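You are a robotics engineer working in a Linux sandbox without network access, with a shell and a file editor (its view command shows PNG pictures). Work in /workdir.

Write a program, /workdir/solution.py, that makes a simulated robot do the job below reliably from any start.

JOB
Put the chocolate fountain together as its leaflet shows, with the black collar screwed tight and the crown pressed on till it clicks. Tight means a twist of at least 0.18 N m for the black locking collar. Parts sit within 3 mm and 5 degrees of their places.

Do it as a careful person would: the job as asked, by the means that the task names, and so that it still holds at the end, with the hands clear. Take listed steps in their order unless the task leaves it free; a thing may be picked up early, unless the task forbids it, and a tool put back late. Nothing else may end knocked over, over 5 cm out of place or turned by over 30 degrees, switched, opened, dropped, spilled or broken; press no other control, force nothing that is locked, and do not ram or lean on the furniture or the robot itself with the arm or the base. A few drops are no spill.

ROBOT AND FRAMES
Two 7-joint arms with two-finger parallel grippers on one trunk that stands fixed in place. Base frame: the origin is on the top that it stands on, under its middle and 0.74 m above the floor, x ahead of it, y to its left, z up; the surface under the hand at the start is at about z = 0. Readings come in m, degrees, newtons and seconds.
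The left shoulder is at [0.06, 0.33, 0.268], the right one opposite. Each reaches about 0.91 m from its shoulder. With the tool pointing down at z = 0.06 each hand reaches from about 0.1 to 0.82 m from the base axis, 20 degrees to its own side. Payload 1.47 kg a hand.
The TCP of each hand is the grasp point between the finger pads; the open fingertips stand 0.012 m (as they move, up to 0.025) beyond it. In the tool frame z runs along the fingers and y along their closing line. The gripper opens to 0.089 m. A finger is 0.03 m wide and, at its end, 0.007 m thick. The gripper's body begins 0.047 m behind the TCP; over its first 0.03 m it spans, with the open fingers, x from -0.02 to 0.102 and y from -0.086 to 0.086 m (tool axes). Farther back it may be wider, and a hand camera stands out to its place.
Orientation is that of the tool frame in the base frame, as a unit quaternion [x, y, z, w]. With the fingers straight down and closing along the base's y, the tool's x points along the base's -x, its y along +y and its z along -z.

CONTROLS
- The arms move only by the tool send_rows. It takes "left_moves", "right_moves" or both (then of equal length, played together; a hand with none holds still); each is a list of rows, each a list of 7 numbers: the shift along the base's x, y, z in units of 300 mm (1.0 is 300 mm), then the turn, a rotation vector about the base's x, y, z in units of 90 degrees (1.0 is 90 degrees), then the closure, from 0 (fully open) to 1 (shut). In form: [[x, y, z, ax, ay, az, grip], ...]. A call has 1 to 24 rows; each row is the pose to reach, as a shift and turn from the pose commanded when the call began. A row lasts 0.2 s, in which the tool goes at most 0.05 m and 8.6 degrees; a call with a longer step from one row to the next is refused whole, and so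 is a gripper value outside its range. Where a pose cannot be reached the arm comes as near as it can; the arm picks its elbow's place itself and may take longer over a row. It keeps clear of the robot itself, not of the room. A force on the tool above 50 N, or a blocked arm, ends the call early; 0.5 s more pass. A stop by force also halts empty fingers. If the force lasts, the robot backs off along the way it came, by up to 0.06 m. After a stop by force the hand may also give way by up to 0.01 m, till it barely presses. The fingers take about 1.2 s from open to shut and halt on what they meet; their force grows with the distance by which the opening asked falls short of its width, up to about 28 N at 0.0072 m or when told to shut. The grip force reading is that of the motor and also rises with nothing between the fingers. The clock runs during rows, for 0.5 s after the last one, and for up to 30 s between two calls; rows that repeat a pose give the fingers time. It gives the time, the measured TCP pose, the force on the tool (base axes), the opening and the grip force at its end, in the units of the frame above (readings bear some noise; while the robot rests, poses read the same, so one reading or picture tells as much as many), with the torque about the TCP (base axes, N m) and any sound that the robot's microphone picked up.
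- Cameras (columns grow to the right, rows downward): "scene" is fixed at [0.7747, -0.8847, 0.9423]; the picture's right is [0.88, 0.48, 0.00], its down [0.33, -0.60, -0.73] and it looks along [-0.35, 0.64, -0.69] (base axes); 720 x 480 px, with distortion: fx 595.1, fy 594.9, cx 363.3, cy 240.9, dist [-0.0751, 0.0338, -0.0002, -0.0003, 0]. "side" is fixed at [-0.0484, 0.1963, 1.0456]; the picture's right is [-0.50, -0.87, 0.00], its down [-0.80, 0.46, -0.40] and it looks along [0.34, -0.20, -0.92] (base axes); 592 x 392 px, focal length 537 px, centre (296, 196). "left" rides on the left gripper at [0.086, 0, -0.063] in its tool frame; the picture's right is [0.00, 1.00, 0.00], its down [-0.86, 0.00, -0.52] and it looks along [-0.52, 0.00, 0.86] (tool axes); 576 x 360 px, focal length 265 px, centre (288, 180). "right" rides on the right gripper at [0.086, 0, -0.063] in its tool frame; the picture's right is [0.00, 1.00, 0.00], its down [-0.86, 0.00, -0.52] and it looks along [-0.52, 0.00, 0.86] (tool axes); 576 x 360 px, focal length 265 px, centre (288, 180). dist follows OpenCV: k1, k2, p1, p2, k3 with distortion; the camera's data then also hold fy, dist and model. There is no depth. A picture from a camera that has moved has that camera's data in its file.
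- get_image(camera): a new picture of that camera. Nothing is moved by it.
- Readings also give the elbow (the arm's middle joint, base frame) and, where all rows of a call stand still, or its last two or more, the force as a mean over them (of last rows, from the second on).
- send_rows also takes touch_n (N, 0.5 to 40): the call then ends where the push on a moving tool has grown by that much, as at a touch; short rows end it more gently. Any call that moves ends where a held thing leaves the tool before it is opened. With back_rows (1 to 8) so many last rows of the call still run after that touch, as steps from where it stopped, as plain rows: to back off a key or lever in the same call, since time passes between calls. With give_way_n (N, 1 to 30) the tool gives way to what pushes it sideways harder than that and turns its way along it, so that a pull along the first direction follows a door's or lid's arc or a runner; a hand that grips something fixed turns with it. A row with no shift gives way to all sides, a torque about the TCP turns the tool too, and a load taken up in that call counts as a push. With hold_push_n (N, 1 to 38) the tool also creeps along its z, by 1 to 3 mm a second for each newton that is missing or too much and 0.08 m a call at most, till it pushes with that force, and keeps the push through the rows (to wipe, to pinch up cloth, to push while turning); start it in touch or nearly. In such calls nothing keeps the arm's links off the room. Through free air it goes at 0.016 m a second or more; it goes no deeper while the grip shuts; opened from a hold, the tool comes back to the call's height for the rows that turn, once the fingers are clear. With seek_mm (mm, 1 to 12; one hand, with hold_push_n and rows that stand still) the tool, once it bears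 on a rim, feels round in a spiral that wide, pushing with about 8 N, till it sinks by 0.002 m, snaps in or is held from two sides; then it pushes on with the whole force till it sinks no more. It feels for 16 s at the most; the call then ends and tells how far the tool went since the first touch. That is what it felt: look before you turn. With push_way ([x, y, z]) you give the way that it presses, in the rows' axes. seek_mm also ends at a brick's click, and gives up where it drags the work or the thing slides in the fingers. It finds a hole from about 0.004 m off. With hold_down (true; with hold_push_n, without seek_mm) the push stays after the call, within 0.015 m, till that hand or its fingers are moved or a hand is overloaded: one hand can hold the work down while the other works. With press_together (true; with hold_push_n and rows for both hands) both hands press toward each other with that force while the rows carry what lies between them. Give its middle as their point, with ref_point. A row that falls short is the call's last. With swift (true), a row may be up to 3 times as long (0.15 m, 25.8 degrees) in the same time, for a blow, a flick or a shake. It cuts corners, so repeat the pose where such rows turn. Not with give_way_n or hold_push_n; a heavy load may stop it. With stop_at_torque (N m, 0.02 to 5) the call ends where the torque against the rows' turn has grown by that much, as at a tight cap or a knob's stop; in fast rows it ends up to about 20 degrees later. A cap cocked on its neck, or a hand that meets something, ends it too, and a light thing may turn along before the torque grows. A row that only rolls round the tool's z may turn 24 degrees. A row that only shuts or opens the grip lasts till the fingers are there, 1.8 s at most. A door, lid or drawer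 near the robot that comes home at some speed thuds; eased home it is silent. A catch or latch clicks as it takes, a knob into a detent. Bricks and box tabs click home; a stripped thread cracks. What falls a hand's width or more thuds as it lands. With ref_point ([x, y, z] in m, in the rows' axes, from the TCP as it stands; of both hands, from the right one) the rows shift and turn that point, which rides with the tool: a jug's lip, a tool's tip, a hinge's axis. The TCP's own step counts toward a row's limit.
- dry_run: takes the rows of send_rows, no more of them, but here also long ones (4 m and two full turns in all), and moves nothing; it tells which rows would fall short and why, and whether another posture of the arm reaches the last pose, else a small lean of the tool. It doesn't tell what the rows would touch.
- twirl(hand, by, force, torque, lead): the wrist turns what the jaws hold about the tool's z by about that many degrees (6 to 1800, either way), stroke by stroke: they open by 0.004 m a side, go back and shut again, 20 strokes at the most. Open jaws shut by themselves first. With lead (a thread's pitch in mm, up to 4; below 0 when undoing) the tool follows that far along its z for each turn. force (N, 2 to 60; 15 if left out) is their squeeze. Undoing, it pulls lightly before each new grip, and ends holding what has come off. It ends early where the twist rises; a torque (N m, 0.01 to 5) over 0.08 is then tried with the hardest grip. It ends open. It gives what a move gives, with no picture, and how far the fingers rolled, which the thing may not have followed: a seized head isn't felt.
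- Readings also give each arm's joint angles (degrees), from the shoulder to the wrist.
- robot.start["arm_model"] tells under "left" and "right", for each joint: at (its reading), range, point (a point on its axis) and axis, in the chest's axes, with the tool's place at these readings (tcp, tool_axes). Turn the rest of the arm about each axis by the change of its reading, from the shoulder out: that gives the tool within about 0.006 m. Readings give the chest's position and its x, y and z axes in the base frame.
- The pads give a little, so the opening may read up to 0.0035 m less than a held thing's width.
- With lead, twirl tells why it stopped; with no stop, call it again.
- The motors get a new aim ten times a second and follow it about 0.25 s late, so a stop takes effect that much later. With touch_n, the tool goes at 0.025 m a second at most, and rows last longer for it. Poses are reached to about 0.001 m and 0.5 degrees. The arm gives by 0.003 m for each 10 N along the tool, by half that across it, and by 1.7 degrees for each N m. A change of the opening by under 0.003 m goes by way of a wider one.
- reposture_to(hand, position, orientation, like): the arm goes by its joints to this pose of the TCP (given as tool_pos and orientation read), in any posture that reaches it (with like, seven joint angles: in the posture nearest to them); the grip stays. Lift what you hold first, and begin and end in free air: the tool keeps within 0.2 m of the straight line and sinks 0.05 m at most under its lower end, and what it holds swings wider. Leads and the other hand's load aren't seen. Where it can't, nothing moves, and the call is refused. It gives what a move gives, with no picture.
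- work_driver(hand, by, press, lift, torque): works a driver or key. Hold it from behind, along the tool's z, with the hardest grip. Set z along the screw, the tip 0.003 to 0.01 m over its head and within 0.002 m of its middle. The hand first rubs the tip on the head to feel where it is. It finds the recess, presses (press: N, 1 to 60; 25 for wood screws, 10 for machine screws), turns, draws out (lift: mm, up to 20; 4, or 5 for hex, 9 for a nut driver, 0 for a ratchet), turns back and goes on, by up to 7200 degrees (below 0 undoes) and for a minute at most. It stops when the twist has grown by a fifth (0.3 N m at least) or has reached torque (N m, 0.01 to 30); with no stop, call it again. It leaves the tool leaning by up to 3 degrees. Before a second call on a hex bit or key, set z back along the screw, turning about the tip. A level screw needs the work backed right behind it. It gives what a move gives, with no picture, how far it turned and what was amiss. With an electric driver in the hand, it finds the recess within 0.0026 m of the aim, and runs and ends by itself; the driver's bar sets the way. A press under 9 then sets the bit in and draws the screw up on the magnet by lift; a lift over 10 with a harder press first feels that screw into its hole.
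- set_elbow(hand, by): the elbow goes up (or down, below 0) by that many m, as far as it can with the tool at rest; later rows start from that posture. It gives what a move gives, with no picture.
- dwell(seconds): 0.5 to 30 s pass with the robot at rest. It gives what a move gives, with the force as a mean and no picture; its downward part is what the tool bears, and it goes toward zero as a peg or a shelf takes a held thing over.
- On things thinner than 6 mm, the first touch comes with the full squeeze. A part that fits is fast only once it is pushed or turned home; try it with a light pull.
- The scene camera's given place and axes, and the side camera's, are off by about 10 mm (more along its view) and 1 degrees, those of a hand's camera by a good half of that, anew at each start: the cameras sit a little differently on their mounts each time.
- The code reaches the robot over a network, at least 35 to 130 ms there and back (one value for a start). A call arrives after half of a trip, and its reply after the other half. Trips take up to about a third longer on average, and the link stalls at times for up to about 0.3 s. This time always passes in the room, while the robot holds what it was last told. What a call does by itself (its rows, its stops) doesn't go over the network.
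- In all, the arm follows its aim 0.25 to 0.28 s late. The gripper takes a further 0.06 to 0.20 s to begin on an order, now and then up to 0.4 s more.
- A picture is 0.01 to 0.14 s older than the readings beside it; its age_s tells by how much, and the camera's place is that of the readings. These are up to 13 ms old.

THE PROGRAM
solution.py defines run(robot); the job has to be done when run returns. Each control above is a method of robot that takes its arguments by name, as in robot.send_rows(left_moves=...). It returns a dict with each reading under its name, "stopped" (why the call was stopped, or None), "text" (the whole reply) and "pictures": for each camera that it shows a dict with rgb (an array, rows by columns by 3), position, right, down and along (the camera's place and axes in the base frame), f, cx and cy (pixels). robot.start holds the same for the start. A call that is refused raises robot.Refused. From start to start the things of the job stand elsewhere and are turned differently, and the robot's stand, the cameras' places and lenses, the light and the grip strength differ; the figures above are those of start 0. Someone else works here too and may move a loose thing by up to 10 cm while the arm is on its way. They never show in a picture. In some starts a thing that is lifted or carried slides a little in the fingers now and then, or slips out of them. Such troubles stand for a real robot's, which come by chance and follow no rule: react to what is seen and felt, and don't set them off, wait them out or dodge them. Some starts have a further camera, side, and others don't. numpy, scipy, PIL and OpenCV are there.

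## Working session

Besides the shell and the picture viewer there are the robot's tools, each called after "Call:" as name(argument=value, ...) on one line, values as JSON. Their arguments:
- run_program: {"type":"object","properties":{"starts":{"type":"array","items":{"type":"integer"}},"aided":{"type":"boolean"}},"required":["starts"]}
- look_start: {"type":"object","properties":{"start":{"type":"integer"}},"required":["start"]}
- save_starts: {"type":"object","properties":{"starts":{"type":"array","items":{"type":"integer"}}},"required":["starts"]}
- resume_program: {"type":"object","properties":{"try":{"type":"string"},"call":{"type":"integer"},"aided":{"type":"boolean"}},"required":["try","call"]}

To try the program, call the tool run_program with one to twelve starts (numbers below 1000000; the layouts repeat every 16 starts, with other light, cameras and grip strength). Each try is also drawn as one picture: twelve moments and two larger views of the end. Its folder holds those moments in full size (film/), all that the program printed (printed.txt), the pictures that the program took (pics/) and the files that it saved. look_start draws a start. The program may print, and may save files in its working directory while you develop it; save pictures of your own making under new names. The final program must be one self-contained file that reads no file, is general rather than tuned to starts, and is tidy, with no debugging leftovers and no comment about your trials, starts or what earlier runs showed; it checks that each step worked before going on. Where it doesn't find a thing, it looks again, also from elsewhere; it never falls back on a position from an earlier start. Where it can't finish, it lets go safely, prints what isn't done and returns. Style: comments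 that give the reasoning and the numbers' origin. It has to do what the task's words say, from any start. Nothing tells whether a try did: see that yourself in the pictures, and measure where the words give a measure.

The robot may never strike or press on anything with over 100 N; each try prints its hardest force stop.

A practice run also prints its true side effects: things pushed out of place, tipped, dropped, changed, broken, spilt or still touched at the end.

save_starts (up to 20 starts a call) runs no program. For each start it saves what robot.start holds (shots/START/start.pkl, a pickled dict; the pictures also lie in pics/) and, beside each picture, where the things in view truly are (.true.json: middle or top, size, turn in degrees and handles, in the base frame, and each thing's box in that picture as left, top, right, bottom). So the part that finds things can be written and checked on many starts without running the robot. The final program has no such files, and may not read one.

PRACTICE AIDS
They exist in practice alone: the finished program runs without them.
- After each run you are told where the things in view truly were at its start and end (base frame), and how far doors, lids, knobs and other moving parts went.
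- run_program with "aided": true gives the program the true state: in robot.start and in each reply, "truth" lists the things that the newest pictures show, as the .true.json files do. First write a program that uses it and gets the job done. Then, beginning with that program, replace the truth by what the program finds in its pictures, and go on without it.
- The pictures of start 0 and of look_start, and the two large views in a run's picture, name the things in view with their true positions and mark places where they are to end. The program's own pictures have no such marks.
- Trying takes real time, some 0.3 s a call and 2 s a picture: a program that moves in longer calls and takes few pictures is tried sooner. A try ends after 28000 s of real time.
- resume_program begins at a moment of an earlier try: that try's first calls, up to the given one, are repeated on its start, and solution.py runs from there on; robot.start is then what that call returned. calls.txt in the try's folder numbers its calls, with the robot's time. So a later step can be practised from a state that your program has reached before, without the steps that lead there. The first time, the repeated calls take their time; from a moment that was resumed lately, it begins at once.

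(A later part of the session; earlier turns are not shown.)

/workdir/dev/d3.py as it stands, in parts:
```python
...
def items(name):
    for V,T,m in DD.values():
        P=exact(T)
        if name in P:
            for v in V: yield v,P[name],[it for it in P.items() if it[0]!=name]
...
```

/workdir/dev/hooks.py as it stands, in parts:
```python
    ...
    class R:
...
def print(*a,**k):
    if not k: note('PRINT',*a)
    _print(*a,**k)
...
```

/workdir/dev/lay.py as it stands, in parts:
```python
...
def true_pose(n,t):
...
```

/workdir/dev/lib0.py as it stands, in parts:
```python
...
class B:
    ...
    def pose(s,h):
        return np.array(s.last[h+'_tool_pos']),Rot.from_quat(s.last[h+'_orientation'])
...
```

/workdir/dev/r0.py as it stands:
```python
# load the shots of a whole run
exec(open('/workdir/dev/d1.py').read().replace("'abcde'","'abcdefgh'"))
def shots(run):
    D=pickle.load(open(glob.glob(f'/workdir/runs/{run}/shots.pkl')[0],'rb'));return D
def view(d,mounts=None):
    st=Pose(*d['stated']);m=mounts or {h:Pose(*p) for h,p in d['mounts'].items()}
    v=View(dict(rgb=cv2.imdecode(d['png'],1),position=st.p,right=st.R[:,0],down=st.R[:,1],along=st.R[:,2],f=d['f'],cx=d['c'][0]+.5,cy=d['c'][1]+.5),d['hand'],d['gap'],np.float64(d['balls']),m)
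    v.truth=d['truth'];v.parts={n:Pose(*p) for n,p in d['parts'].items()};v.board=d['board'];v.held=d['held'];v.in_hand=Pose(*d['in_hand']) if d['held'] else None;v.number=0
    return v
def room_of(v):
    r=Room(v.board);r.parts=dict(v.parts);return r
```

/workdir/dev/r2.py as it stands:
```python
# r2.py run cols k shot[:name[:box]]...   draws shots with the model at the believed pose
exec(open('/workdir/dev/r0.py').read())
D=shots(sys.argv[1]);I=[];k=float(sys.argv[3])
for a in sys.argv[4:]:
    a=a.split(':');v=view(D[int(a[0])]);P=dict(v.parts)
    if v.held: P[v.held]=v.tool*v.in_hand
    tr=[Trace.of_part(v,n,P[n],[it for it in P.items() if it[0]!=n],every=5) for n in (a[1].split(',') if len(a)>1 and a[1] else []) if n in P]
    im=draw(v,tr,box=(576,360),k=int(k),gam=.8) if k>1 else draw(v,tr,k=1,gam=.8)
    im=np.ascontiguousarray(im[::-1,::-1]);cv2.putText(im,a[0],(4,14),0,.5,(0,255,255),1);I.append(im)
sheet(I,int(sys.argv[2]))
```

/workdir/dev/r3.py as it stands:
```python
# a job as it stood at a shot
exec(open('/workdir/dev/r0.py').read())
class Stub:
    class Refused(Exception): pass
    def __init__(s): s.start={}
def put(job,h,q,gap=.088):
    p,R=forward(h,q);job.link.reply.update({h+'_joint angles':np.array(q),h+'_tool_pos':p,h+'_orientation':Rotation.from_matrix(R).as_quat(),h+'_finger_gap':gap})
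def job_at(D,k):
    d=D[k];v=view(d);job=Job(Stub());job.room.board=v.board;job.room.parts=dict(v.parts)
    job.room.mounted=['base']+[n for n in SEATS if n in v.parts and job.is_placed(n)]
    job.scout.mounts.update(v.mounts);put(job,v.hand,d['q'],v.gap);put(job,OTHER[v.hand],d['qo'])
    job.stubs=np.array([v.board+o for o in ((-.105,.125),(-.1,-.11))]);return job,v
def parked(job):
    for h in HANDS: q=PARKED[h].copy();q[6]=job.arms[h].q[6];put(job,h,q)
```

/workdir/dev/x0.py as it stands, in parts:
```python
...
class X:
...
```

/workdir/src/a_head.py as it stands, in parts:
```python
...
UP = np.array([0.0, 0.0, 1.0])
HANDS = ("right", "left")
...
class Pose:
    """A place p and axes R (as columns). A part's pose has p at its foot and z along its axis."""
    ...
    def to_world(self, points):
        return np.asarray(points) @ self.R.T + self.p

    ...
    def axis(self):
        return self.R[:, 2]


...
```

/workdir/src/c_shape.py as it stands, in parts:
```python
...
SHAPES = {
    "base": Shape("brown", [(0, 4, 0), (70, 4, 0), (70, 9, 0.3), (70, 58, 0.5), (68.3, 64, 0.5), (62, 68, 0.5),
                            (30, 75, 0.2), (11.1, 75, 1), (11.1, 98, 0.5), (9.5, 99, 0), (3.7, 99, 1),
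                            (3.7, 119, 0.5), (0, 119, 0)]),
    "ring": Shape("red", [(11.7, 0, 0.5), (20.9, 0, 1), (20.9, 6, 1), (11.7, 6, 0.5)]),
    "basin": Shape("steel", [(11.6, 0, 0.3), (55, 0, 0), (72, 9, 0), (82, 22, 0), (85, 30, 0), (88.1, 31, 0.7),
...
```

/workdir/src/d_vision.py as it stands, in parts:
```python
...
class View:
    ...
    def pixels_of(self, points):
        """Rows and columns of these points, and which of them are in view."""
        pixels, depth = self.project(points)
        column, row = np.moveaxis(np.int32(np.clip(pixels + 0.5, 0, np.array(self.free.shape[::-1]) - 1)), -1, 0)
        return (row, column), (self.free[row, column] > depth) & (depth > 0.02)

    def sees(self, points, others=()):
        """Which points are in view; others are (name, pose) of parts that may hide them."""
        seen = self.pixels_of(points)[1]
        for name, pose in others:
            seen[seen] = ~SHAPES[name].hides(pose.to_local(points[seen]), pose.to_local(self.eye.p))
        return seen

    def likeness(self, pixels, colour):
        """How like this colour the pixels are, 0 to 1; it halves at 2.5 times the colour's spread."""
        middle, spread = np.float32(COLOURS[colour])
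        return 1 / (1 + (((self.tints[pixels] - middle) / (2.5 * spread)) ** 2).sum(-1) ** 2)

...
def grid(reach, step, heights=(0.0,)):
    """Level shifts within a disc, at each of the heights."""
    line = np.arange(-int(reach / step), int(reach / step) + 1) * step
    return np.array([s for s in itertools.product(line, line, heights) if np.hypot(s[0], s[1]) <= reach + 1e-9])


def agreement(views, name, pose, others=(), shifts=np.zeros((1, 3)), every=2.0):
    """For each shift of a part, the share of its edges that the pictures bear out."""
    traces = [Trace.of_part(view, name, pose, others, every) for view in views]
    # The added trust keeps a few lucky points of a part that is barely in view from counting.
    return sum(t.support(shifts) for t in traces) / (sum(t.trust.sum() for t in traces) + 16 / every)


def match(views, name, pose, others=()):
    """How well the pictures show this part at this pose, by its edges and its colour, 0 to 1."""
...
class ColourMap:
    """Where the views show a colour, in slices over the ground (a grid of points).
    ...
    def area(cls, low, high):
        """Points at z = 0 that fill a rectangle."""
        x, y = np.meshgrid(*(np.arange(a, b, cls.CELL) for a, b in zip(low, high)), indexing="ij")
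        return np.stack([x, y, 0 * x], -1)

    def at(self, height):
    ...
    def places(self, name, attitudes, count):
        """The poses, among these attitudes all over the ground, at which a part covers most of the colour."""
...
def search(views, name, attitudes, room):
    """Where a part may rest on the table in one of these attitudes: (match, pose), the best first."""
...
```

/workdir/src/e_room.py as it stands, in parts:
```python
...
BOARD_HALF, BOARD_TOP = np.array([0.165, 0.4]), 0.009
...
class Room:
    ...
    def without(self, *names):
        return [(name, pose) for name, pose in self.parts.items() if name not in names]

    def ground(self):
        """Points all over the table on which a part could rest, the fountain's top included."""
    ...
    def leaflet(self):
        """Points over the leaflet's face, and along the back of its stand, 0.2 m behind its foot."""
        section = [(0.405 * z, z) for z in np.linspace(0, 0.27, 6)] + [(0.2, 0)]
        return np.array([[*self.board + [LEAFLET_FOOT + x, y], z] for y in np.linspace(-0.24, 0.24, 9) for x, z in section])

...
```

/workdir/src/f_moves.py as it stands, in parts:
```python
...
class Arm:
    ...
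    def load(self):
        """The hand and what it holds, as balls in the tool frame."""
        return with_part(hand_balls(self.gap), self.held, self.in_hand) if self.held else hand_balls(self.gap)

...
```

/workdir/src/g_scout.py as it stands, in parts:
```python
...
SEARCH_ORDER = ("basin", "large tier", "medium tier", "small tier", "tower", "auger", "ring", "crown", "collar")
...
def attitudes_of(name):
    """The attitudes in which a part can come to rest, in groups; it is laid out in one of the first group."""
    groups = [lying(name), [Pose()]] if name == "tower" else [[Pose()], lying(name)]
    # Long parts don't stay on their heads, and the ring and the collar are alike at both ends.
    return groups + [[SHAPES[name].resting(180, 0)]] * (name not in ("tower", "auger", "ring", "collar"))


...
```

```bash
cd /workdir; python3 dev/sum.py 025 200 | grep -v " find " | cut -c1-210 | awk '{k=$0; sub(/^ *[0-9]+ /,"",k); gsub(/[-0-9. ]+/,"",k); c[k]++; if ($1=="==") delete c; if (c[k]<=2) print}'
```

```text
== start36 FAIL 543s calls 152 pics 46 cpu 859: ring 
      135 MOVED ring [0.27, 0.127, 0.019] -> [0.245, 0.019, 0.03] tilt 90
      135 PRINT STUNT ring aim tilt 90 at [246.1 20.8 29.5] tilt 79.8 ERR [ 1.1 1.8 -0.5] dt -10
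      148 PRINT FOUND ring at [245.2 20.2 28.3] tilt 90.6 ERR [ 0.2 1.2 -1.7] dt 1
      152 PRINT While fitting the ring: neither arm can take the ring from where it lies.
      189 PRINT FOUND ring at [245.6 19.7 28.9] tilt 90.2 ERR [ 0.6 0.7 -1.1] dt 0
      195 PRINT While fitting the ring: neither arm can take the ring from where it lies.
      543 PRINT Not done, as the ring could not be fitted: ring, basin, collar, auger, tower, large tier, medium tier, small tier, crown.
== start38 OK 1102s calls 504 pics 76 cpu 257: ring Rh(20)....(16).(12).(0) .59 | basi Lh(2) .68 | coll Rh(-1) .55 .57 .54(-89) | auge Rh(20)........h(18)...(1) .54 | towe Lh(5)..(-0) .53 | larg Rh(1) .62 | med
      125 MOVED ring [0.27, 0.177, 0.019] -> [0.243, 0.042, 0.03] tilt 90
      125 PRINT STUNT ring aim tilt 90 at [245.7 42.2 30. ] tilt 75.2 ERR [ 2.7 0.2 -0. ] dt -15
      153 PRINT FOUND ring at [243.7 42.3 28.7] tilt 90.1 ERR [ 0.7 0.3 -1.3] dt 0
      159 PRINT While fitting the ring: neither arm can take the ring from where it lies.
      198 PRINT FOUND ring at [243.8 42.3 28.3] tilt 89.9 ERR [ 0.8 0.3 -1.7] dt -0
      304 PRINT STUNT impossible collar
      346 PRINT FOUND collar at [169.2 103.4 7.5] tilt 0.0 ERR [ 0.2 -0.6 -0.5] dt 0
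      514 PRINT While fitting the collar: the collar is not tight (0.16 N m).
      588 MOVED auger [0.275, -0.058, 0.073] -> [0.433, 0.2, 0.02] tilt 90
      588 PRINT STUNT auger aim tilt 90 at [436.2 201.3 21.9] tilt 89.5 ERR [3.2 1.3 1.9] dt -1
      614 PRINT FOUND auger at [434.1 200.5 19. ] tilt 90.3 ERR [ 1.1 0.5 -1. ] dt 0
      642 track #43 False at [384.5 49.7 68.5] tilt 0.0 ERR [-0.5 -0. -0.5] dt 0
      832 PRINT While fitting the medium tier: the fingers closed to 0 mm on the medium tier.
      846 PRINT FOUND medium tier at [ 460.5 -209.3 24. ] tilt 0.0 ERR [-0.5 0.7 0. ] dt 0
      1025 MOVED crown [0.229, 0.401, 0.021] -> [0.24, 0.037, 0.032] tilt 73
      1025 PRINT STUNT crown aim tilt 75 at [240.6 37.1 31.8] tilt 76.3 ERR [ 0.6 0.1 -0.2] dt 3
      1052 PRINT FOUND crown at [240.3 37.7 30.3] tilt 73.7 ERR [ 0.3 0.7 -1.7] dt 1
== start39 FAIL 983s calls 328 pics 50 cpu 431: ring Rh(18)..(-0) .68 | basi Lh(3) .66 | coll Rh(0) .52 .53(-87) | auge Rh(-0) .64(-68) | towe LLRLRRLLLL
      177 PRINT STUNT impossible collar
      224 PRINT FOUND collar at [179.2 177.7 7.5] tilt 0.0 ERR [ 0.2 -1.3 -0.5] dt 0
      423 MOVED auger [0.275, -0.108, 0.073] -> [0.438, 0.149, 0.021] tilt 90
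      423 PRINT STUNT auger aim tilt 90 at [436.4 149.8 18.9] tilt 90.2 ERR [-1.6 0.8 -2.1] dt 0
      452 PRINT FOUND auger at [439. 149.1 18.4] tilt 90.0 ERR [ 1. 0.1 -2.6] dt 0
      477 track #33 False at [385.2 1.7 68.5] tilt 0.0 ERR [ 0.2 -0.3 -0.5] dt 0
      529 MOVED tower [0.064, -0.172, 0.021] -> [0.096, -0.244, 0.021] tilt 94
      529 PRINT STUNT tower aim tilt 94 at [ 97. -244.6 20.2] tilt 93.5 ERR [ 1. -0.6 -0.8] dt -1
      556 PRINT FOUND tower at [ 96. -243.4 21.7] tilt 93.9 ERR [-0. 0.6 0.7] dt -0
      602 . 251 send_rows left {'touch_n': 5} 62.8 {'left hand out of reach, approached as far as the arm can': "row 4 (row 4: the arm would meet the robot's bo
      602 PRINT While fitting the tower: the fingers met something at the tower.
      642 . 258 send_rows left {'touch_n': 5} 62.8 {'left hand out of reach, approached as far as the arm can': "row 4 (row 4: the arm would meet the robot's bo
      642 PRINT While fitting the tower: the fingers met something at the tower.
      684 . 267 send_rows right {'touch_n': 5} 55.2 {'right hand out of reach, approached as far as the arm can': "row 7 (row 7: the arm would meet the robot's 
      769 . 285 send_rows right {'touch_n': 5} 55.2 {'right hand out of reach, approached as far as the arm can': "row 6 (row 6: the arm would meet the robot's 
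      980 PRINT Not done, as the tower could not be fitted: tower, large tier, medium tier, small tier, crown.
== start40 FAIL 938s calls 312 pics 53 cpu 418: ring Rh(-0) .62 | basi Lh(0) .65 | coll Rh(7).(-0) .58 .54(-88) | auge Rh(18)..(1) .65(-68) | towe LLLLLLLLLL
      96 PRINT stunt trouble reposture_to was refused: it found no way there; nothing moved
      96 PRINT STUNT ring aim tilt 90 at [269.7 176.4 17.3] tilt 1.2 ERR [-0.3 -0.6 -1.7] dt 1 (old)
      110 PRINT FOUND ring at [269.8 175.9 17.7] tilt 0.5 ERR [-0.2 -1.1 -1.3] dt 0
      189 PRINT STUNT impossible collar
      232 PRINT FOUND collar at [200.2 392.7 11.7] tilt 21.2 ERR [ 0.2 -0.3 -1.3] dt 0
      416 MOVED auger [0.275, -0.058, 0.073] -> [0.434, 0.196, 0.021] tilt 90
      416 PRINT STUNT auger aim tilt 90 at [435.2 196. 18.8] tilt 90.9 ERR [ 1.2 0. -2.2] dt 1
      439 PRINT FOUND auger at [434.5 195.7 21.1] tilt 91.0 ERR [ 0.5 -0.3 0.1] dt 1
      467 track #36 False at [385.5 52.2 68.5] tilt 0.0 ERR [ 0.5 0.4 -0.5] dt 0
      516 MOVED tower [0.071, -0.163, 0.022] -> [0.097, -0.243, 0.022] tilt 94
      516 PRINT STUNT tower aim tilt 94 at [ 97.1 -243.6 21.3] tilt 93.2 ERR [ 0.1 -0.6 -0.7] dt -1
      539 PRINT FOUND tower at [ 97.3 -243.3 21.4] tilt 93.7 ERR [ 0.3 -0.3 -0.6] dt -0
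      585 . 247 send_rows left {'touch_n': 5} 62.8 {'left hand out of reach, approached as far as the arm can': "row 5 (row 5: the arm would meet the robot's bo
      585 PRINT While fitting the tower: the fingers met something at the tower.
      624 . 254 send_rows left {'touch_n': 5} 62.8 {'left hand out of reach, approached as far as the arm can': "row 5 (row 5: the arm would meet the robot's bo
      624 PRINT While fitting the tower: the fingers met something at the tower.
      934 PRINT Not done, as the tower could not be fitted: tower, large tier, medium tier, small tier, crown.
== start43 OK 862s calls 379 pics 58 cpu 181: ring Rh(1) .72 | basi Lh(14)........h(-1) .71 | coll Rh(1) .50 .56(-88) | auge Rh(-1) .69 | towe Rh(15)....(12).(-1) .63 | larg Rh(2) .70 | medi Rh(1) .59 | smal Lh
      224 PRINT STUNT impossible collar
      275 PRINT FOUND collar at [122. 106.7 11.2] tilt 1.2 ERR [-1. 0.7 3.2] dt 1
      464 MOVED auger [0.275, -0.158, 0.073] -> [0.435, 0.099, 0.02] tilt 90
      464 PRINT STUNT auger aim tilt 90 at [435.3 96.5 18.7] tilt 92.3 ERR [ 0.3 -2.5 -1.3] dt 2
      490 PRINT FOUND auger at [434.7 98.6 18.1] tilt 89.9 ERR [-0.3 -0.4 -1.9] dt -0
      517 track #35 False at [384.7 -49.6 68.5] tilt 0.0 ERR [-0.3 -1.7 -0.5] dt 0
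      766 MOVED crown [0.195, 0.253, 0.017] -> [0.242, -0.059, 0.032] tilt 73
      766 PRINT STUNT crown aim tilt 75 at [242.4 -59.4 30.9] tilt 72.5 ERR [ 0.4 -0.4 -1.1] dt -1
      772 PRINT STUNT impossible crown
      806 PRINT FOUND crown at [242.3 -59.5 30.9] tilt 72.9 ERR [ 0.3 -0.5 -1.1] dt -0
== start45 FAIL 1746s calls 688 pics 116 cpu 1123: ring Rh(-0) .77 | basi Lh(18)..(5)..(-1) .61 | coll RRh(6).(-1) .68 .55(-89) | auge Rhh(-0) .67(-68) | towe LLRLR(-58)Rh(18).(15)..(13)..(-1) .64 | larg Rh(40)
      183 PRINT STUNT impossible collar
      228 PRINT FOUND collar at [246. 230.1 16.5] tilt 0.0 ERR [ 1. 0.1 -0.5] dt 0
      252 . 119 reposture_to right {} 0.0 {'stopped (right hand)': 'the held thing left the tool; the commanded pose is now the measured one'} stopped (right ha
      252 PRINT While fitting the collar: the part slipped out of the fingers.
      271 PRINT FOUND collar at [300.7 180.3 16.5] tilt 0.0 ERR [ 0.7 0.3 -0.5] dt 0
      482 MOVED auger [0.275, -0.108, 0.073] -> [0.434, 0.148, 0.02] tilt 90
      482 PRINT STUNT auger aim tilt 90 at [433.4 147.4 18.3] tilt 90.4 ERR [-0.6 -0.6 -1.7] dt 0
      505 PRINT FOUND auger at [434.1 148.9 20.8] tilt 91.0 ERR [0.1 0.9 0.8] dt 1
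      532 track #37 False at [384.9 3. 68.5] tilt 0.0 ERR [ 0.9 0.2 -0.5] dt 0
      593 MOVED tower [0.066, -0.183, 0.022] -> [0.099, -0.242, 0.022] tilt 94
      593 PRINT STUNT tower aim tilt 94 at [ 99.6 -242.3 20.9] tilt 94.0 ERR [ 0.6 -0.3 -1.1] dt -0
      618 PRINT FOUND tower at [ 97.8 -242. 22. ] tilt 93.8 ERR [-1.2 0. -0. ] dt -0
      666 . 278 send_rows left {'touch_n': 5} 62.9 {'left hand out of reach, approached as far as the arm can': "row 6 (row 6: the arm would meet the robot's bo
      666 PRINT While fitting the tower: the fingers met something at the tower.
      703 . 285 send_rows left {'touch_n': 5} 62.9 {'left hand out of reach, approached as far as the arm can': "row 6 (row 6: the arm would meet the robot's bo
      703 PRINT While fitting the tower: the fingers met something at the tower.
      748 . 295 send_rows right {'touch_n': 5} 63.2 {'right hand out of reach, approached as far as the arm can': "row 7 (row 7: the arm would meet the robot's 
      867 MOVED tower [0.099, -0.242, 0.022] -> [0.405, 0.179, 0.03] tilt 94
      1008 . 400 reposture_to right {} 0.0 {'stopped (right hand)': 'the held thing left the tool; the commanded pose is now the measured one'} stopped (right ha
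      1008 PRINT While fitting the medium tier: the part slipped out of the fingers.
      1022 PRINT FOUND medium tier at [ 440.1 -252.1 24. ] tilt 0.0 ERR [-0.9 -0.1 0. ] dt 0
      1133 MOVED crown [0.239, 0.369, 0.021] -> [0.242, 0.02, 0.031] tilt 73
      1133 PRINT STUNT crown aim tilt 75 at [242.2 19.3 31. ] tilt 72.9 ERR [ 0.2 -0.7 -0. ] dt -0
      1161 PRINT FOUND crown at [349.4 55.6 113.8] tilt 62.4 ERR [107.4 35.6 82.8] dt -11
      1166 PRINT While fitting the crown: neither arm can take the crown from where it lies.
      1227 PRINT FOUND crown at [374.4 71.2 112.7] tilt 63.0 ERR [132.4 51.2 81.7] dt -10
      1232 PRINT While fitting the crown: neither arm can take the crown from where it lies.
      1504 . 585 send_rows right {} 0.0 stopped in row 6 (right hand): the held thing left the tool; the comma
      1504 PRINT While fitting the crown: the part slipped out of the fingers.
      1725 PRINT While fitting the crown: the crown is nowhere to be seen.
      1746 Traceback (most recent call last):
      if or CTX['trouble']>LIMITS[1]: raise RuntimeError('dev limit')
      RuntimeError: limit
      1746 PRINT CRASH
== start46 FAIL 581s calls 177 pics 45 cpu 803: ring 
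      133 MOVED ring [0.22, 0.177, 0.019] -> [0.195, 0.072, 0.029] tilt 90
      133 PRINT STUNT ring aim tilt 90 at [194.9 67.3 28.4] tilt 81.7 ERR [-0.1 -4.7 -0.6] dt -8
      158 PRINT FOUND ring at [196. 72.4 27.4] tilt 91.2 ERR [ 1. 0.4 -1.6] dt 1
      164 PRINT While fitting the ring: neither arm can take the ring from where it lies.
      203 PRINT FOUND ring at [196. 72.4 27.4] tilt 91.1 ERR [ 1. 0.4 -1.6] dt 1
      209 PRINT While fitting the ring: neither arm can take the ring from where it lies.
      581 PRINT Not done, as the ring could not be fitted: ring, basin, collar, auger, tower, large tier, medium tier, small tier, crown.
== start47 FAIL 674s calls 318 pics 66 cpu 113: ring Rh(9).(-0) .61 | basi LRh(9)..(-2) .63 | coll Lh(-3) .36 .59 .42 | auge 
      195 MOVED ring [0.27, 0.077, 0.019] -> [0.244, -0.025, 0.03] tilt 90
      195 PRINT STUNT ring aim tilt 90 at [244.6 -26.8 29.7] tilt 80.6 ERR [ 0.6 -1.8 -0.3] dt -9
      208 PRINT FOUND ring at [244.1 -24.5 29.6] tilt 90.7 ERR [ 0.1 0.5 -0.4] dt 1
      259 PRINT While fitting the basin: reposture_to was refused: it found no way there; nothing moved.
      563 PRINT While fitting the auger: the auger is nowhere to be seen.
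      658 PRINT While fitting the auger: the auger is nowhere to be seen.
      674 Traceback (most recent call last):
      if or CTX['trouble']>LIMITS[1]: raise RuntimeError('dev limit')
      RuntimeError: limit
      674 PRINT CRASH
```

```bash
cd /workdir; cut -c1-200 runs/025_start47/log.txt | grep -v "^ *[0-9]* *[0-9]* *probe" | head -120
```

```text
   0    0  survey
  56  147    inspect tower
  86  186      confirm tower #12 True m 0.62 views 4 at [ 220.9 -244.4   84. ] tilt 0.0 ERR [-0.1  0.6 -0. ] dt 0
  86  186    find auger
 157  327      TROUBLE in find the auger is nowhere to be seen
 157  327    TROUBLE in find the auger is nowhere to be seen
 157  327  cpu 47 mounts [(array([-2. , -4.2, -5.6]), array([0.5, 1.1, 5.2])), (array([ 1.5, -1.8, -2.7]), array([13.2, -5.9,  7.4]))]
 157  327     base at [385.1 -48.   68.5] tilt 0.0 ERR [ 0.1  0.  -0.5] dt 0
 157  327     basin at [430.2 151.8  25.3] tilt 0.0 ERR [ 0.2 -0.2 -0.7] dt 0
 157  327     large tier at [ 449.9 -222.7   24.5] tilt 0.0 ERR [-0.1  0.3 -0.5] dt 0
 157  327     medium tier at [ 444.7 -374.6   24. ] tilt 0.0 ERR [-0.3  1.4  0. ] dt 0
 157  327     small tier at [ 238.3 -373.7   22.3] tilt 1.9 ERR [ 0.3  1.3 -0.7] dt 2
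 157  327     tower at [ 220.9 -244.4   84. ] tilt 0.0 ERR [-0.1  0.6 -0. ] dt 0
 157  327     ring at [270.3  76.7  17.8] tilt 1.0 ERR [ 0.3 -0.3 -1.2] dt 1
 157  327     crown at [172.6  56.7  11. ] tilt 0.4 ERR [ 0.6  0.7 -1. ] dt 0
 157  327     collar at [ 155.1 -132.2    7.8] tilt 1.1 ERR [ 0.1  0.8 -0.2] dt 1
 170  344  . 90 reposture_to right {} p [476.7 -37.3 277.9] F [ 0.3  1.  -0.7] T [5. 2. 2.] gap 88.8   [-20.   0.  20.   0.  -1.   1.   0.]
 174  351  confirm ring #25 True m 0.60 views 4 at [270.3  77.   17.9] tilt 2.2 ERR [ 0.3 -0.  -1.1] dt 2
 180  359  gripped gap 42.1 F [-0.6  0.4  0.3] grip 27.5
 188  377  carried gap 42.1 q [ 38.  24.  41. 123. -40.  78. -16.] F [ 0.6 -0.5 -0.2]
 192  385  sank ring True off [-140.6   18.1  -53.9]
 195  395  MOVED ring [0.27, 0.077, 0.019] -> [0.244, -0.025, 0.03] tilt 90
 195  395  inspect ring
 195  395    confirm ring #26 True m 0.63 views 1 at [244.6 -26.8  29.7] tilt 80.6 ERR [ 0.6 -1.8 -0.3] dt -9
 195  396  PRINT STUNT ring aim tilt 90 at [244.6 -26.8  29.7] tilt 80.6 ERR [ 0.6 -1.8 -0.3] dt -9
 195  396  mount ring
 195  396    find ring
 204  417      inspect ring
 208  425        confirm ring #29 True m 0.68 views 3 at [244.1 -24.5  29.6] tilt 90.7 ERR [ 0.1  0.5 -0.4] dt 1
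 208  425    PRINT FOUND ring at [244.1 -24.5  29.6] tilt 90.7 ERR [ 0.1  0.5 -0.4] dt 1
 212  432    chose right cost 391 lean 50 width 41.8 open 57.8 q [ 43.  30.  37. 121. -42.  77. -12.] goal [385.1 -48.   84. ] cpu 1
 220  445    confirm ring #30 True m 0.65 views 4 at [245.1 -27.1  29.7] tilt 81.2 ERR [ 1.1 -2.1 -0.3] dt -9
 227  455    gripped gap 41.5 F [ 0.2 -0.3  0.3] grip 27.2
 240  487    carried gap 41.5 q [ 39.  -2.  25. 135. -56.  66. 128.] F [0.  0.5 1.1]
 240  490    track #31 True at [385.1 -47.6  68.5] tilt 0.0 ERR [ 0.1  0.4 -0.5] dt 0
 240  490    held ring #31 a 0.66 slide [ 0.1 -0.1 -0.5] [ 0.1 -2.2  0.1] at [384.4 -47.7 163.2] tilt 2.1 ERR [-0.6  0.3 -2.8] dt -7
 247  504    sank ring True off [-0.1  0.8  9.2]
 251  515    sank ring True off [-0.8  0.5 -0.5]
 254  522    track #32 True at [383.9 -47.2  68.5] tilt 0.0 ERR [-1.1  0.8 -0.5] dt 0
 254  523    shows ring #32 True m 0.61 at [383.9 -47.2  87. ] tilt 0.0 ERR [-0.1  0.8  0. ] dt 0
 254  523  mount basin
 259  531    chose left cost 47 lean 32 width 7.0 open 23.0 q [  46.   40.  -11.   92.   -5.   77. -112.] goal [383.9 -47.2  90. ] cpu 1
 259  533    REFUSED reposture_to
 259  533    TROUBLE in pick reposture_to was refused: it found no way there; nothing moved
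 259  533    PRINT While fitting the basin: reposture_to was refused: it found no way there; nothing moved.
 259  533    recover
 259  535    chose right cost 53 lean 32 width 7.0 open 23.0 q [ 63.  44.  11.  87. -44.  64.  36.] goal [383.9 -47.2  90. ] cpu 1
 269  552    confirm basin #33 True m 0.78 views 4 at [430.2 151.7  25.3] tilt 0.0 ERR [ 0.2 -0.3 -0.7] dt 0
 275  562    gripped gap 5.4 F [ 0.3 -0.6  0.6] grip 26.9
 279  573    carried gap 5.4 q [ 53.  27.   5.  86. -18.  94.  62.] F [-0.2  0.2 -3. ]
 279  585    track #34 True at [383.9 -46.8  68.5] tilt 0.0 ERR [-1.1  1.2 -0.5] dt 0
 279  585    held basin #34 a 0.62 slide [1.4 1.3 0.6] [-2.3 -0.3 -0.2] at [385.1 -47.7 173.9] tilt 2.1 ERR [ 0.1 -0.7 -2.1] dt 1
 294  619    sank basin True off [ 0.4 -1.5  9.1]
 301  642    sank basin True off [ 0.5 -1.4 -2.5]
 303  650    track #35 True at [384.3 -46.4  68.5] tilt 0.0 ERR [-0.7  1.6 -0.5] dt 0
 303  650    shows basin #35 True m 0.63 at [384.3 -46.4 106.3] tilt 0.0 ERR [-0.7  0.6 -0.7] dt 0
 303  650  mount collar
 308  667    chose left cost 110 lean 15 width 35.2 open 51.2 q [ 41.  24.  33. 129.   3.  31. -96.] goal [384.3 -46.4  99. ] cpu 4
 321  688    confirm collar #36 True m 0.39 views 4 at [ 154.8 -133.     7.5] tilt 0.0 ERR [-0.2  0.  -0.5] dt 0
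 327  697    gripped gap 35.2 F [ 0.8 -0.4  0.3] grip 28.2
 333  715    carried gap 35.2 q [  12.   15.   36.  107.    4.   68. -120.] F [-0.5 -0.5 -0.4]
 333  718    track #37 True at [385.9 -48.   68.5] tilt 0.0 ERR [ 0.9  0.  -0.5] dt 0
 333  718    held collar #37 a 0.70 slide [-2.8 -0.   3. ] [ 0.1 -3.3  0. ] at [385.6 -45.5 162.1] tilt 3.6 ERR [ 0.6 -0.5 -2.9] dt 3
 342  737    sank collar True off [-0.1 -0.7 -2.9]
 345  744    track #38 True at [385.9 -48.   68.5] tilt 0.0 ERR [ 0.9  0.  -0.5] dt 0
 345  744    shows collar #38 False m 0.36 at [385.9 -48.  106.5] tilt 0.0 ERR [0.9 0.  0.5] dt 0
 352  756    track #39 True at [384.7 -46.4  68.5] tilt 0.0 ERR [-0.3  1.6 -0.5] dt 0
 352  756    shows collar #39 True m 0.59 at [384.7 -46.4 106.5] tilt 0.0 ERR [-0.3  1.6  0.5] dt 0
 352  756    tighten
 365  774      confirm collar #40 True m 0.39 views 1 at [385.3 -49.  105.4] tilt 2.0 ERR [ 0.3 -1.  -0.6] dt 2
 414  887      . 200 twirl left {'by': 720, 'force': 15, 'torque': 0.25, 'lead': 2.0} p [384.8 -47.8 123.7] F [-0.1  0.3 -0.3] T [ 0. -3.  2.] gap 53.9 {'fingers rolled': 720.0, 'strokes': 5}  
 462 1038      . 202 twirl left {'by': 720, 'force': 15, 'torque': 0.25, 'lead': 2.0} p [385.1 -47.1 122.8] F [ 0.7  0.8 -0.7] T [ 1.  1. -1.] gap 53.8 {'fingers rolled': 377.0, 'strokes': 5} the twis
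 466 1057      . 205 send_rows left {} p [385.1 -47.2 122.8] F [-0.2  0.5  0.5] T [ 5.  2. 14.] gap 34.8   
 468 1063      . 206 send_rows left {} p [385.1 -47.1 122.8] F [0.3 0.5 0.2] T [-8.  3. 20.] gap 34.8   
 469 1069      . 207 send_rows left {} p [385.  -47.  122.8] F [ 1.3 -1.1 -0.4] T [ 1.  8. 26.] gap 34.8   
 472 1078      MOVED collar [0.385, -0.048, 0.106] -> [0.385, -0.048, 0.1] tilt 0
 472 1078      track #41 True at [385.1 -47.2  68.5] tilt 0.0 ERR [ 0.1  0.8 -0.5] dt 0
 472 1078      shows collar #41 True m 0.42 at [385.1 -47.2 100.5] tilt 0.0 ERR [0.1 0.8 0.5] dt 0
 472 1078  mount auger
 472 1078    find auger
 563 1270      TROUBLE in find the auger is nowhere to be seen
 563 1270    TROUBLE in find the auger is nowhere to be seen
 563 1270    PRINT While fitting the auger: the auger is nowhere to be seen.
 563 1270    recover
 563 1270    find auger
 658 1464      TROUBLE in find the auger is nowhere to be seen
 658 1464    TROUBLE in find the auger is nowhere to be seen
 658 1464    PRINT While fitting the auger: the auger is nowhere to be seen.
 658 1464    recover
 658 1464    find auger
 674 1492  Traceback (most recent call last):
  File "solution.py", line 1959, in run
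    try: _run(robot)
         ~~~~^^^^^^^
  File "solution.py", line 1847, in run
    job.assemble()
    ~~~~~~~~~~~~^^
  File "solution.py", line 1831, in assemble
    self.mount(name)
    ~~~~~~~~~~^^^^^^
  File "solution.py", line 1994, in _stunt_mount
    _mount(job,name)
    ~~~~~~^^^^^^^^^^
  File "solution.py", line 1908, in g
    try: r=f(self,*a,**k)
           ~^^^^^^^^^^^^^
  File "solution.py", line 1811, in mount
    self.scout.find(name, self.seat(name))
    ~~~~~~~~~~~~~~~^^^^^^^^^^^^^^^^^^^^^^^
  File "solution.py", line 1908, in g
    try: r=f(self,*a,**k)
           ~^^^^^^^^^^^^^
  File "solution.py", line 1908, in g
    try: r=f(self,*a,**k)
           ~^^^^^^^^^^^^^
  File "solution.py", line 1302, in find
    views.append(self.look(*look, unlike=views[-1:]))
                 ~~~~~~~~~^^^^^^^^^^^^^^^^^^^^^^^^^^
  File "solution.py", line 1201, in look
    return self.picture(arm)
```

```bash
cd /workdir; python3 dev/r2.py 025_start47 3 1 2 3 4 5 13 14 15 44 45; cat > dev/t21.py <<'E'
# t21.py run name shots: colour and match at the true pose
exec(open('/workdir/dev/r3.py').read())
D=shots(sys.argv[1]);name=sys.argv[2];m={h:Pose(*p) for h,p in D[min(14,len(D)-1)]['mounts'].items()}
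for k in map(int,sys.argv[3:]):
    v=view(D[k],m);T=v.truth.get(name)
    if not T: continue
    p=true_pose(name,T);room=room_of(v);o=room.without(name);b=p.to_world(SHAPES[name].body);s=v.sees(b,o);px=v.pixels_of(b)[0]
    if s.any(): print(k,v.hand,T['centre'],'seen',s.sum(),'tint',np.median(v.tints[px][s],0).round(2),'like %.2f'%v.likeness(px,SHAPES[name].colour)[s].mean(),'agree %.2f'%agreement([v],name,p,o,grid(.003,.001)).max())
E
python3 dev/t21.py 025_start47 auger 0 1 2 3 4 5 6 7 8 9 10 11 13 14 15 16 17 18 36 42 43 44 45 46 47
```

```text
1 left [0.275, -0.158, 0.073] seen 60 tint [-0.09 -0.03  5.03] like 0.30 agree 0.52
2 left [0.275, -0.158, 0.073] seen 60 tint [-0.1  -0.02  5.1 ] like 0.27 agree 0.53
3 right [0.275, -0.158, 0.073] seen 60 tint [ 0.01 -0.05  5.08] like 0.81 agree 0.51
4 right [0.275, -0.158, 0.073] seen 60 tint [ 0.02 -0.07  5.35] like 0.91 agree 0.53
5 right [0.275, -0.158, 0.073] seen 60 tint [ 0.03 -0.09  5.1 ] like 0.96 agree 0.54
6 right [0.275, -0.158, 0.073] seen 60 tint [ 0.03 -0.1   5.08] like 0.93 agree 0.58
7 right [0.275, -0.158, 0.073] seen 60 tint [ 0.02 -0.08  4.63] like 0.77 agree 0.63
8 right [0.275, -0.158, 0.073] seen 60 tint [ 0.   -0.08  4.68] like 0.73 agree 0.61
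9 left [0.275, -0.158, 0.073] seen 20 tint [-0.1   0.02  5.39] like 0.19 agree 0.48
10 left [0.275, -0.158, 0.073] seen 60 tint [-0.11 -0.01  4.74] like 0.17 agree 0.55
11 left [0.275, -0.158, 0.073] seen 60 tint [-0.1  -0.01  4.83] like 0.22 agree 0.61
13 right [0.275, -0.158, 0.073] seen 60 tint [ 0.02 -0.06  5.14] like 0.84 agree 0.52
14 right [0.275, -0.158, 0.073] seen 60 tint [ 0.03 -0.08  5.28] like 0.94 agree 0.58
15 right [0.275, -0.158, 0.073] seen 44 tint [ 0.02 -0.08  4.77] like 0.80 agree 0.59
16 left [0.275, -0.158, 0.073] seen 34 tint [-0.14 -0.02  4.51] like 0.14 agree 0.54
18 left [0.275, -0.158, 0.073] seen 60 tint [-0.11  0.    5.11] like 0.19 agree 0.48
36 left [0.264, -0.14, 0.073] seen 19 tint [-0.59  0.17  4.42] like 0.16 agree 0.16
42 right [0.281, -0.132, 0.072] seen 45 tint [-0.42  0.11  4.71] like 0.09 agree 0.27
43 right [0.281, -0.132, 0.072] seen 31 tint [ 0.02 -0.05  5.33] like 0.67 agree 0.58
44 right [0.281, -0.132, 0.072] seen 19 tint [ 0.03 -0.08  4.53] like 0.69 agree 0.31
47 left [0.281, -0.132, 0.072] seen 51 tint [-0.52  0.17  4.66] like 0.15 agree 0.30
```

View /workdir/dev/v.png

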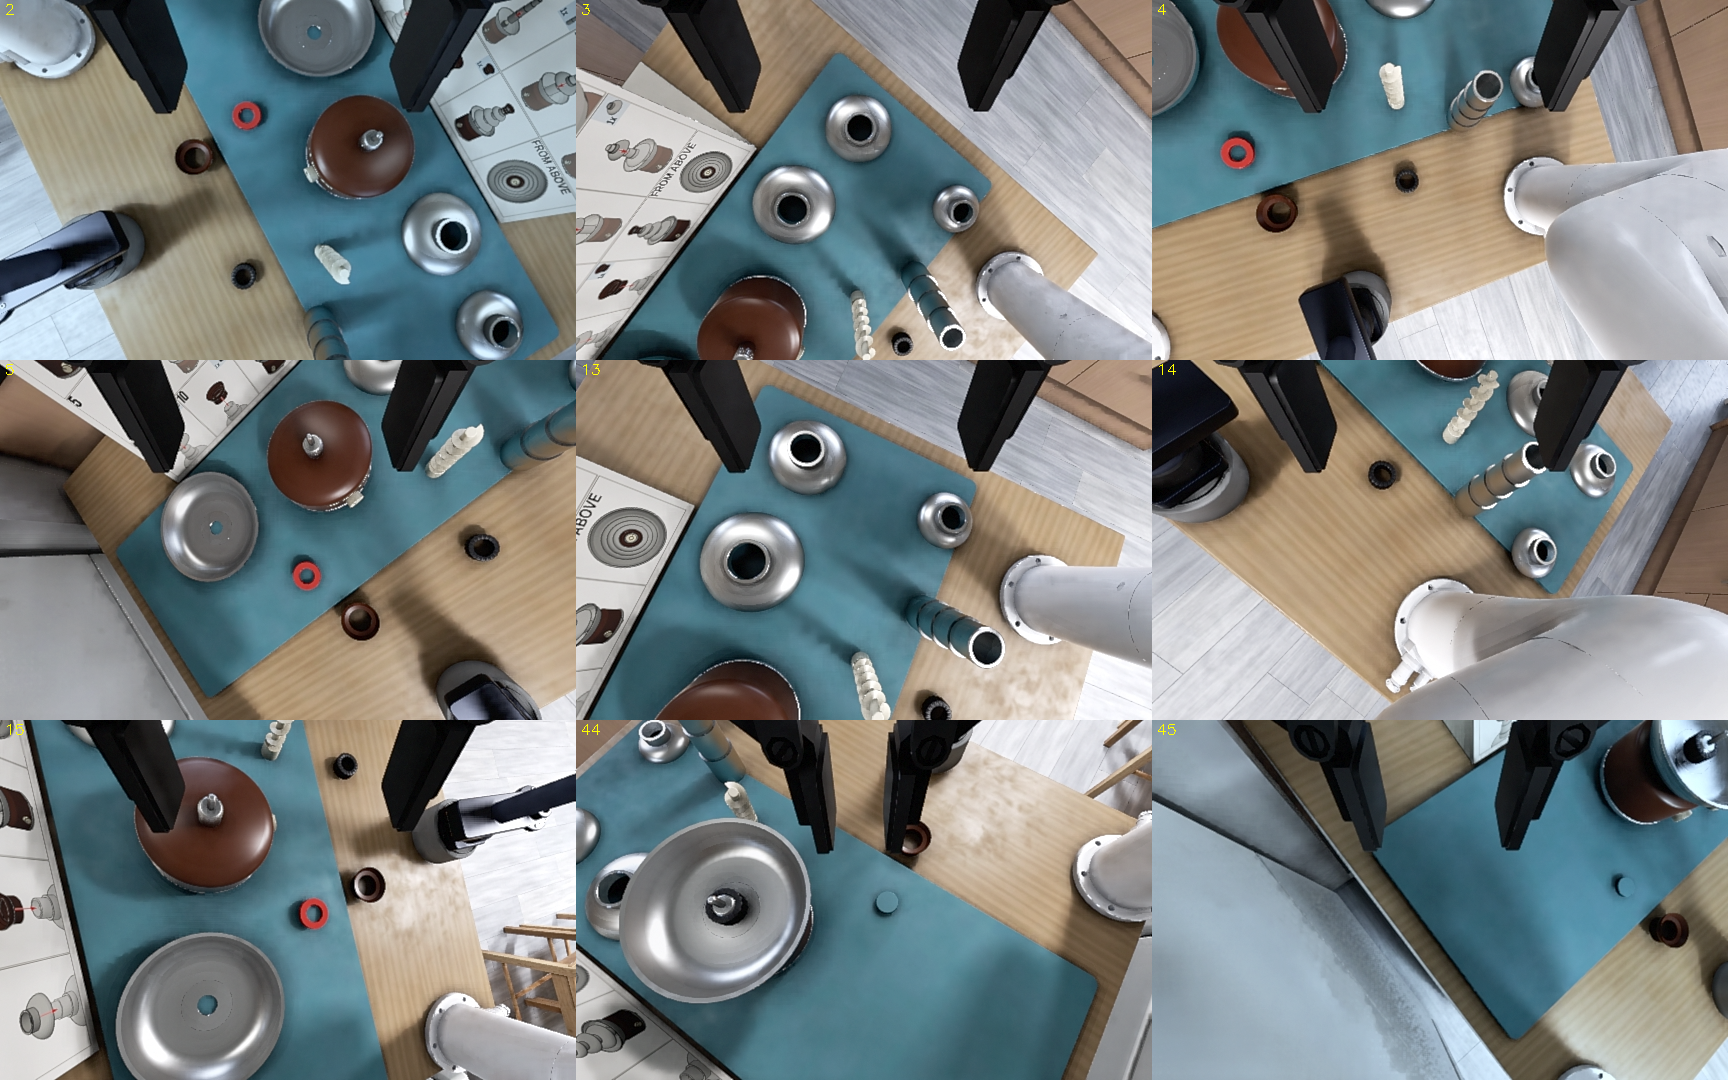

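```bash
cd /workdir; cat > dev/t22.py <<'E'
exec(open('/workdir/dev/r3.py').read())
D=shots(sys.argv[1]);name=sys.argv[2];m={h:Pose(*p) for h,p in D[12]['mounts'].items()}
V=[view(d,m) for d in D[:12]];v=view(D[12]);room=room_of(v)
for n in SEARCH_ORDER[SEARCH_ORDER.index(name):]: room.parts.pop(n,None)
for s,p in search(V,name,attitudes_of(name)[0],room): print('%.2f'%s,p.to_world(SHAPES[name].middle).round(3),p.axis.round(2))
others=room.without(name);shape=SHAPES[name]
masked=[pose.to_world(SHAPES[o].cover[:, :3]) for o,pose in others]
C=ColourMap(V,shape.colour,room.ground(),masked+[room.leaflet()])
for p in C.places(name,[Pose()],12): print(p.p.round(3),np.mean([C.at(z)[tuple(np.int32((p.p[:2]+[x,y]-C.ground[0,0,:2])/.004+.5))] for x,y,z in shape.body]).round(2))
p=true_pose(name,v.truth[name]);print(p.p,np.mean([C.at(z)[tuple(np.int32((p.p[:2]+[x,y]-C.ground[0,0,:2])/.004+.5))] for x,y,z in shape.body]),match(V,name,p,others))
E
python3 dev/t22.py 025_start47 auger
cat > dev/t23.py <<'E'
# tints of the parts and the board for each camera in all recorded surveys
exec(open('/workdir/dev/r3.py').read())
out=[]
for f in sorted(glob.glob('/workdir/runs/*/shots.pkl')):
    run=f.split('/')[-2];D=pickle.load(open(f,'rb'))
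    if len(D)<13 or 'board' not in D[11]['truth']: continue
    m={h:Pose(*p) for h,p in D[12]['mounts'].items()};V=[view(d,m) for d in D[:12]];T=D[11]['truth'];P={n:true_pose(n,T[n]) for n in SHAPES if n in T}
    board=np.array(T['board']['centre'][:2]);G=ColourMap.area(board-BOARD_HALF+.01,board+BOARD_HALF-.01)[::4,::4].reshape(-1,3)+UP*BOARD_TOP
    for h in HANDS:
        r={'run':run,'hand':h};own=[v for v in V if v.hand==h]
        r['teal']=np.concatenate([v.tints[v.pixels_of(G)[0]][v.sees(G)] for v in own[:3]])
        for n,p in P.items():
            b=p.to_world(SHAPES[n].body);o=[it for it in P.items() if it[0]!=n]
            r[n]=np.concatenate([v.tints[v.pixels_of(b)[0]][v.sees(b,o)] for v in own])
        out.append(r)
pickle.dump(out,open('/workdir/dev/tints.pkl','wb'));print(len(out))
E
time python3 dev/t23.py
```

```text
0.21 [0.03 0.08 0.07] [-0.01 -0.01  1.  ]
0.21 [0.05 0.24 0.07] [ 0.   -0.01  1.  ]
0.19 [0.07 0.03 0.07] [-0.    0.01  1.  ]
0.15 [0.08 0.19 0.07] [-0.01  0.    1.  ]
[0.08 0.05 0.  ] 0.61
[0.06 0.22 0.  ] 0.6
[0.04 0.1  0.  ] 0.59
[0.07 0.2  0.  ] 0.59
[0.04 0.12 0.  ] 0.58
[0.06 0.06 0.  ] 0.58
[0.11 0.04 0.  ] 0.58
[0.08 0.23 0.  ] 0.57
[ 0.27 -0.16  0.01] 0.57
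[0.06 0.09 0.  ] 0.56
[0.06 0.17 0.  ] 0.56
[ 0.06 -0.06  0.  ] 0.55
[ 0.28 -0.16  0.01] 0.56022614 0.5114852341757418
88
real	0m32.699s
user	0m25.321s
sys	0m5.719s
```

```bash
cd /workdir; cat > dev/t24.py <<'E'
import pickle,numpy as np
np.set_printoptions(precision=3,suppress=True,linewidth=200)
O=pickle.load(open('/workdir/dev/tints.pkl','rb'));seen=set();R=[]
for r in O:
    k=(r['run'].split('_')[1],r['hand'])
    if k not in seen: seen.add(k);R.append(r)
print(len(R))
teal=np.array([np.median(r['teal'],0) for r in R]);print('teal',teal.mean(0),teal.std(0),teal.min(0),teal.max(0))
for n in ('base','ring','basin','large tier','small tier','auger','collar','crown'):
    ok=np.array([len(r.get(n,[]))>30 for r in R]);X=np.array([np.median(r[n],0) for r,o in zip(R,ok) if o]);t=teal[ok]-teal.mean(0)
    within=np.mean([(np.percentile(r[n],75,axis=0)-np.percentile(r[n],25,axis=0))/1.35 for r,o in zip(R,ok) if o],0)
    k=np.array([np.polyfit(t[:,i],X[:,i],1)[0] for i in range(3)])
    print('%-11s'%n,ok.sum(),'mean',X.mean(0),'sd',X.std(0),'slope',k,'sd after',(X-t*[1,1,0]).std(0),(X-k*t).std(0),'within',within)
E
python3 dev/t24.py
```

```text
74
teal [-0.427  0.07   4.586] [0.04  0.041 0.114] [-0.591 -0.044  4.119] [-0.348  0.179  4.877]
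base        74 mean [ 0.532 -0.263  3.925] sd [0.041 0.049 0.122] slope [0.794 1.153 0.967] sd after [0.027 0.015 0.122] [0.026 0.013 0.051] within [0.188 0.133 0.376]
ring        74 mean [ 1.23  -0.092  4.35 ] sd [0.048 0.041 0.118] slope [0.527 0.966 0.733] sd after [0.047 0.009 0.118] [0.043 0.009 0.083] within [0.109 0.039 0.119]
basin       74 mean [ 0.017 -0.035  4.707] sd [0.037 0.043 0.158] slope [0.832 1.007 1.031] sd after [0.016 0.011 0.158] [0.015 0.011 0.105] within [0.015 0.015 0.249]
large tier  74 mean [ 0.002 -0.019  4.923] sd [0.029 0.032 0.133] slope [0.651 0.746 0.882] sd after [0.019 0.014 0.133] [0.012 0.009 0.087] within [0.032 0.037 0.424]
small tier  74 mean [ 0.002 -0.013  4.851] sd [0.031 0.03  0.171] slope [0.627 0.636 0.821] sd after [0.023 0.021 0.171] [0.018 0.015 0.142] within [0.036 0.038 0.452]
auger       74 mean [ 0.032 -0.102  5.057] sd [0.03  0.038 0.13 ] slope [0.661 0.822 0.768] sd after [0.02  0.018 0.13 ] [0.014 0.017 0.097] within [0.024 0.043 0.304]
collar      73 mean [ 0.048 -0.027  3.391] sd [0.042 0.041 0.295] slope [0.772 0.807 0.508] sd after [0.029 0.025 0.295] [0.028 0.024 0.289] within [0.051 0.052 0.664]
crown       74 mean [ 0.366 -0.122  3.032] sd [0.067 0.053 0.247] slope [0.584 0.639 0.57 ] sd after [0.065 0.049 0.247] [0.062 0.046 0.238] within [0.185 0.099 0.476]
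```

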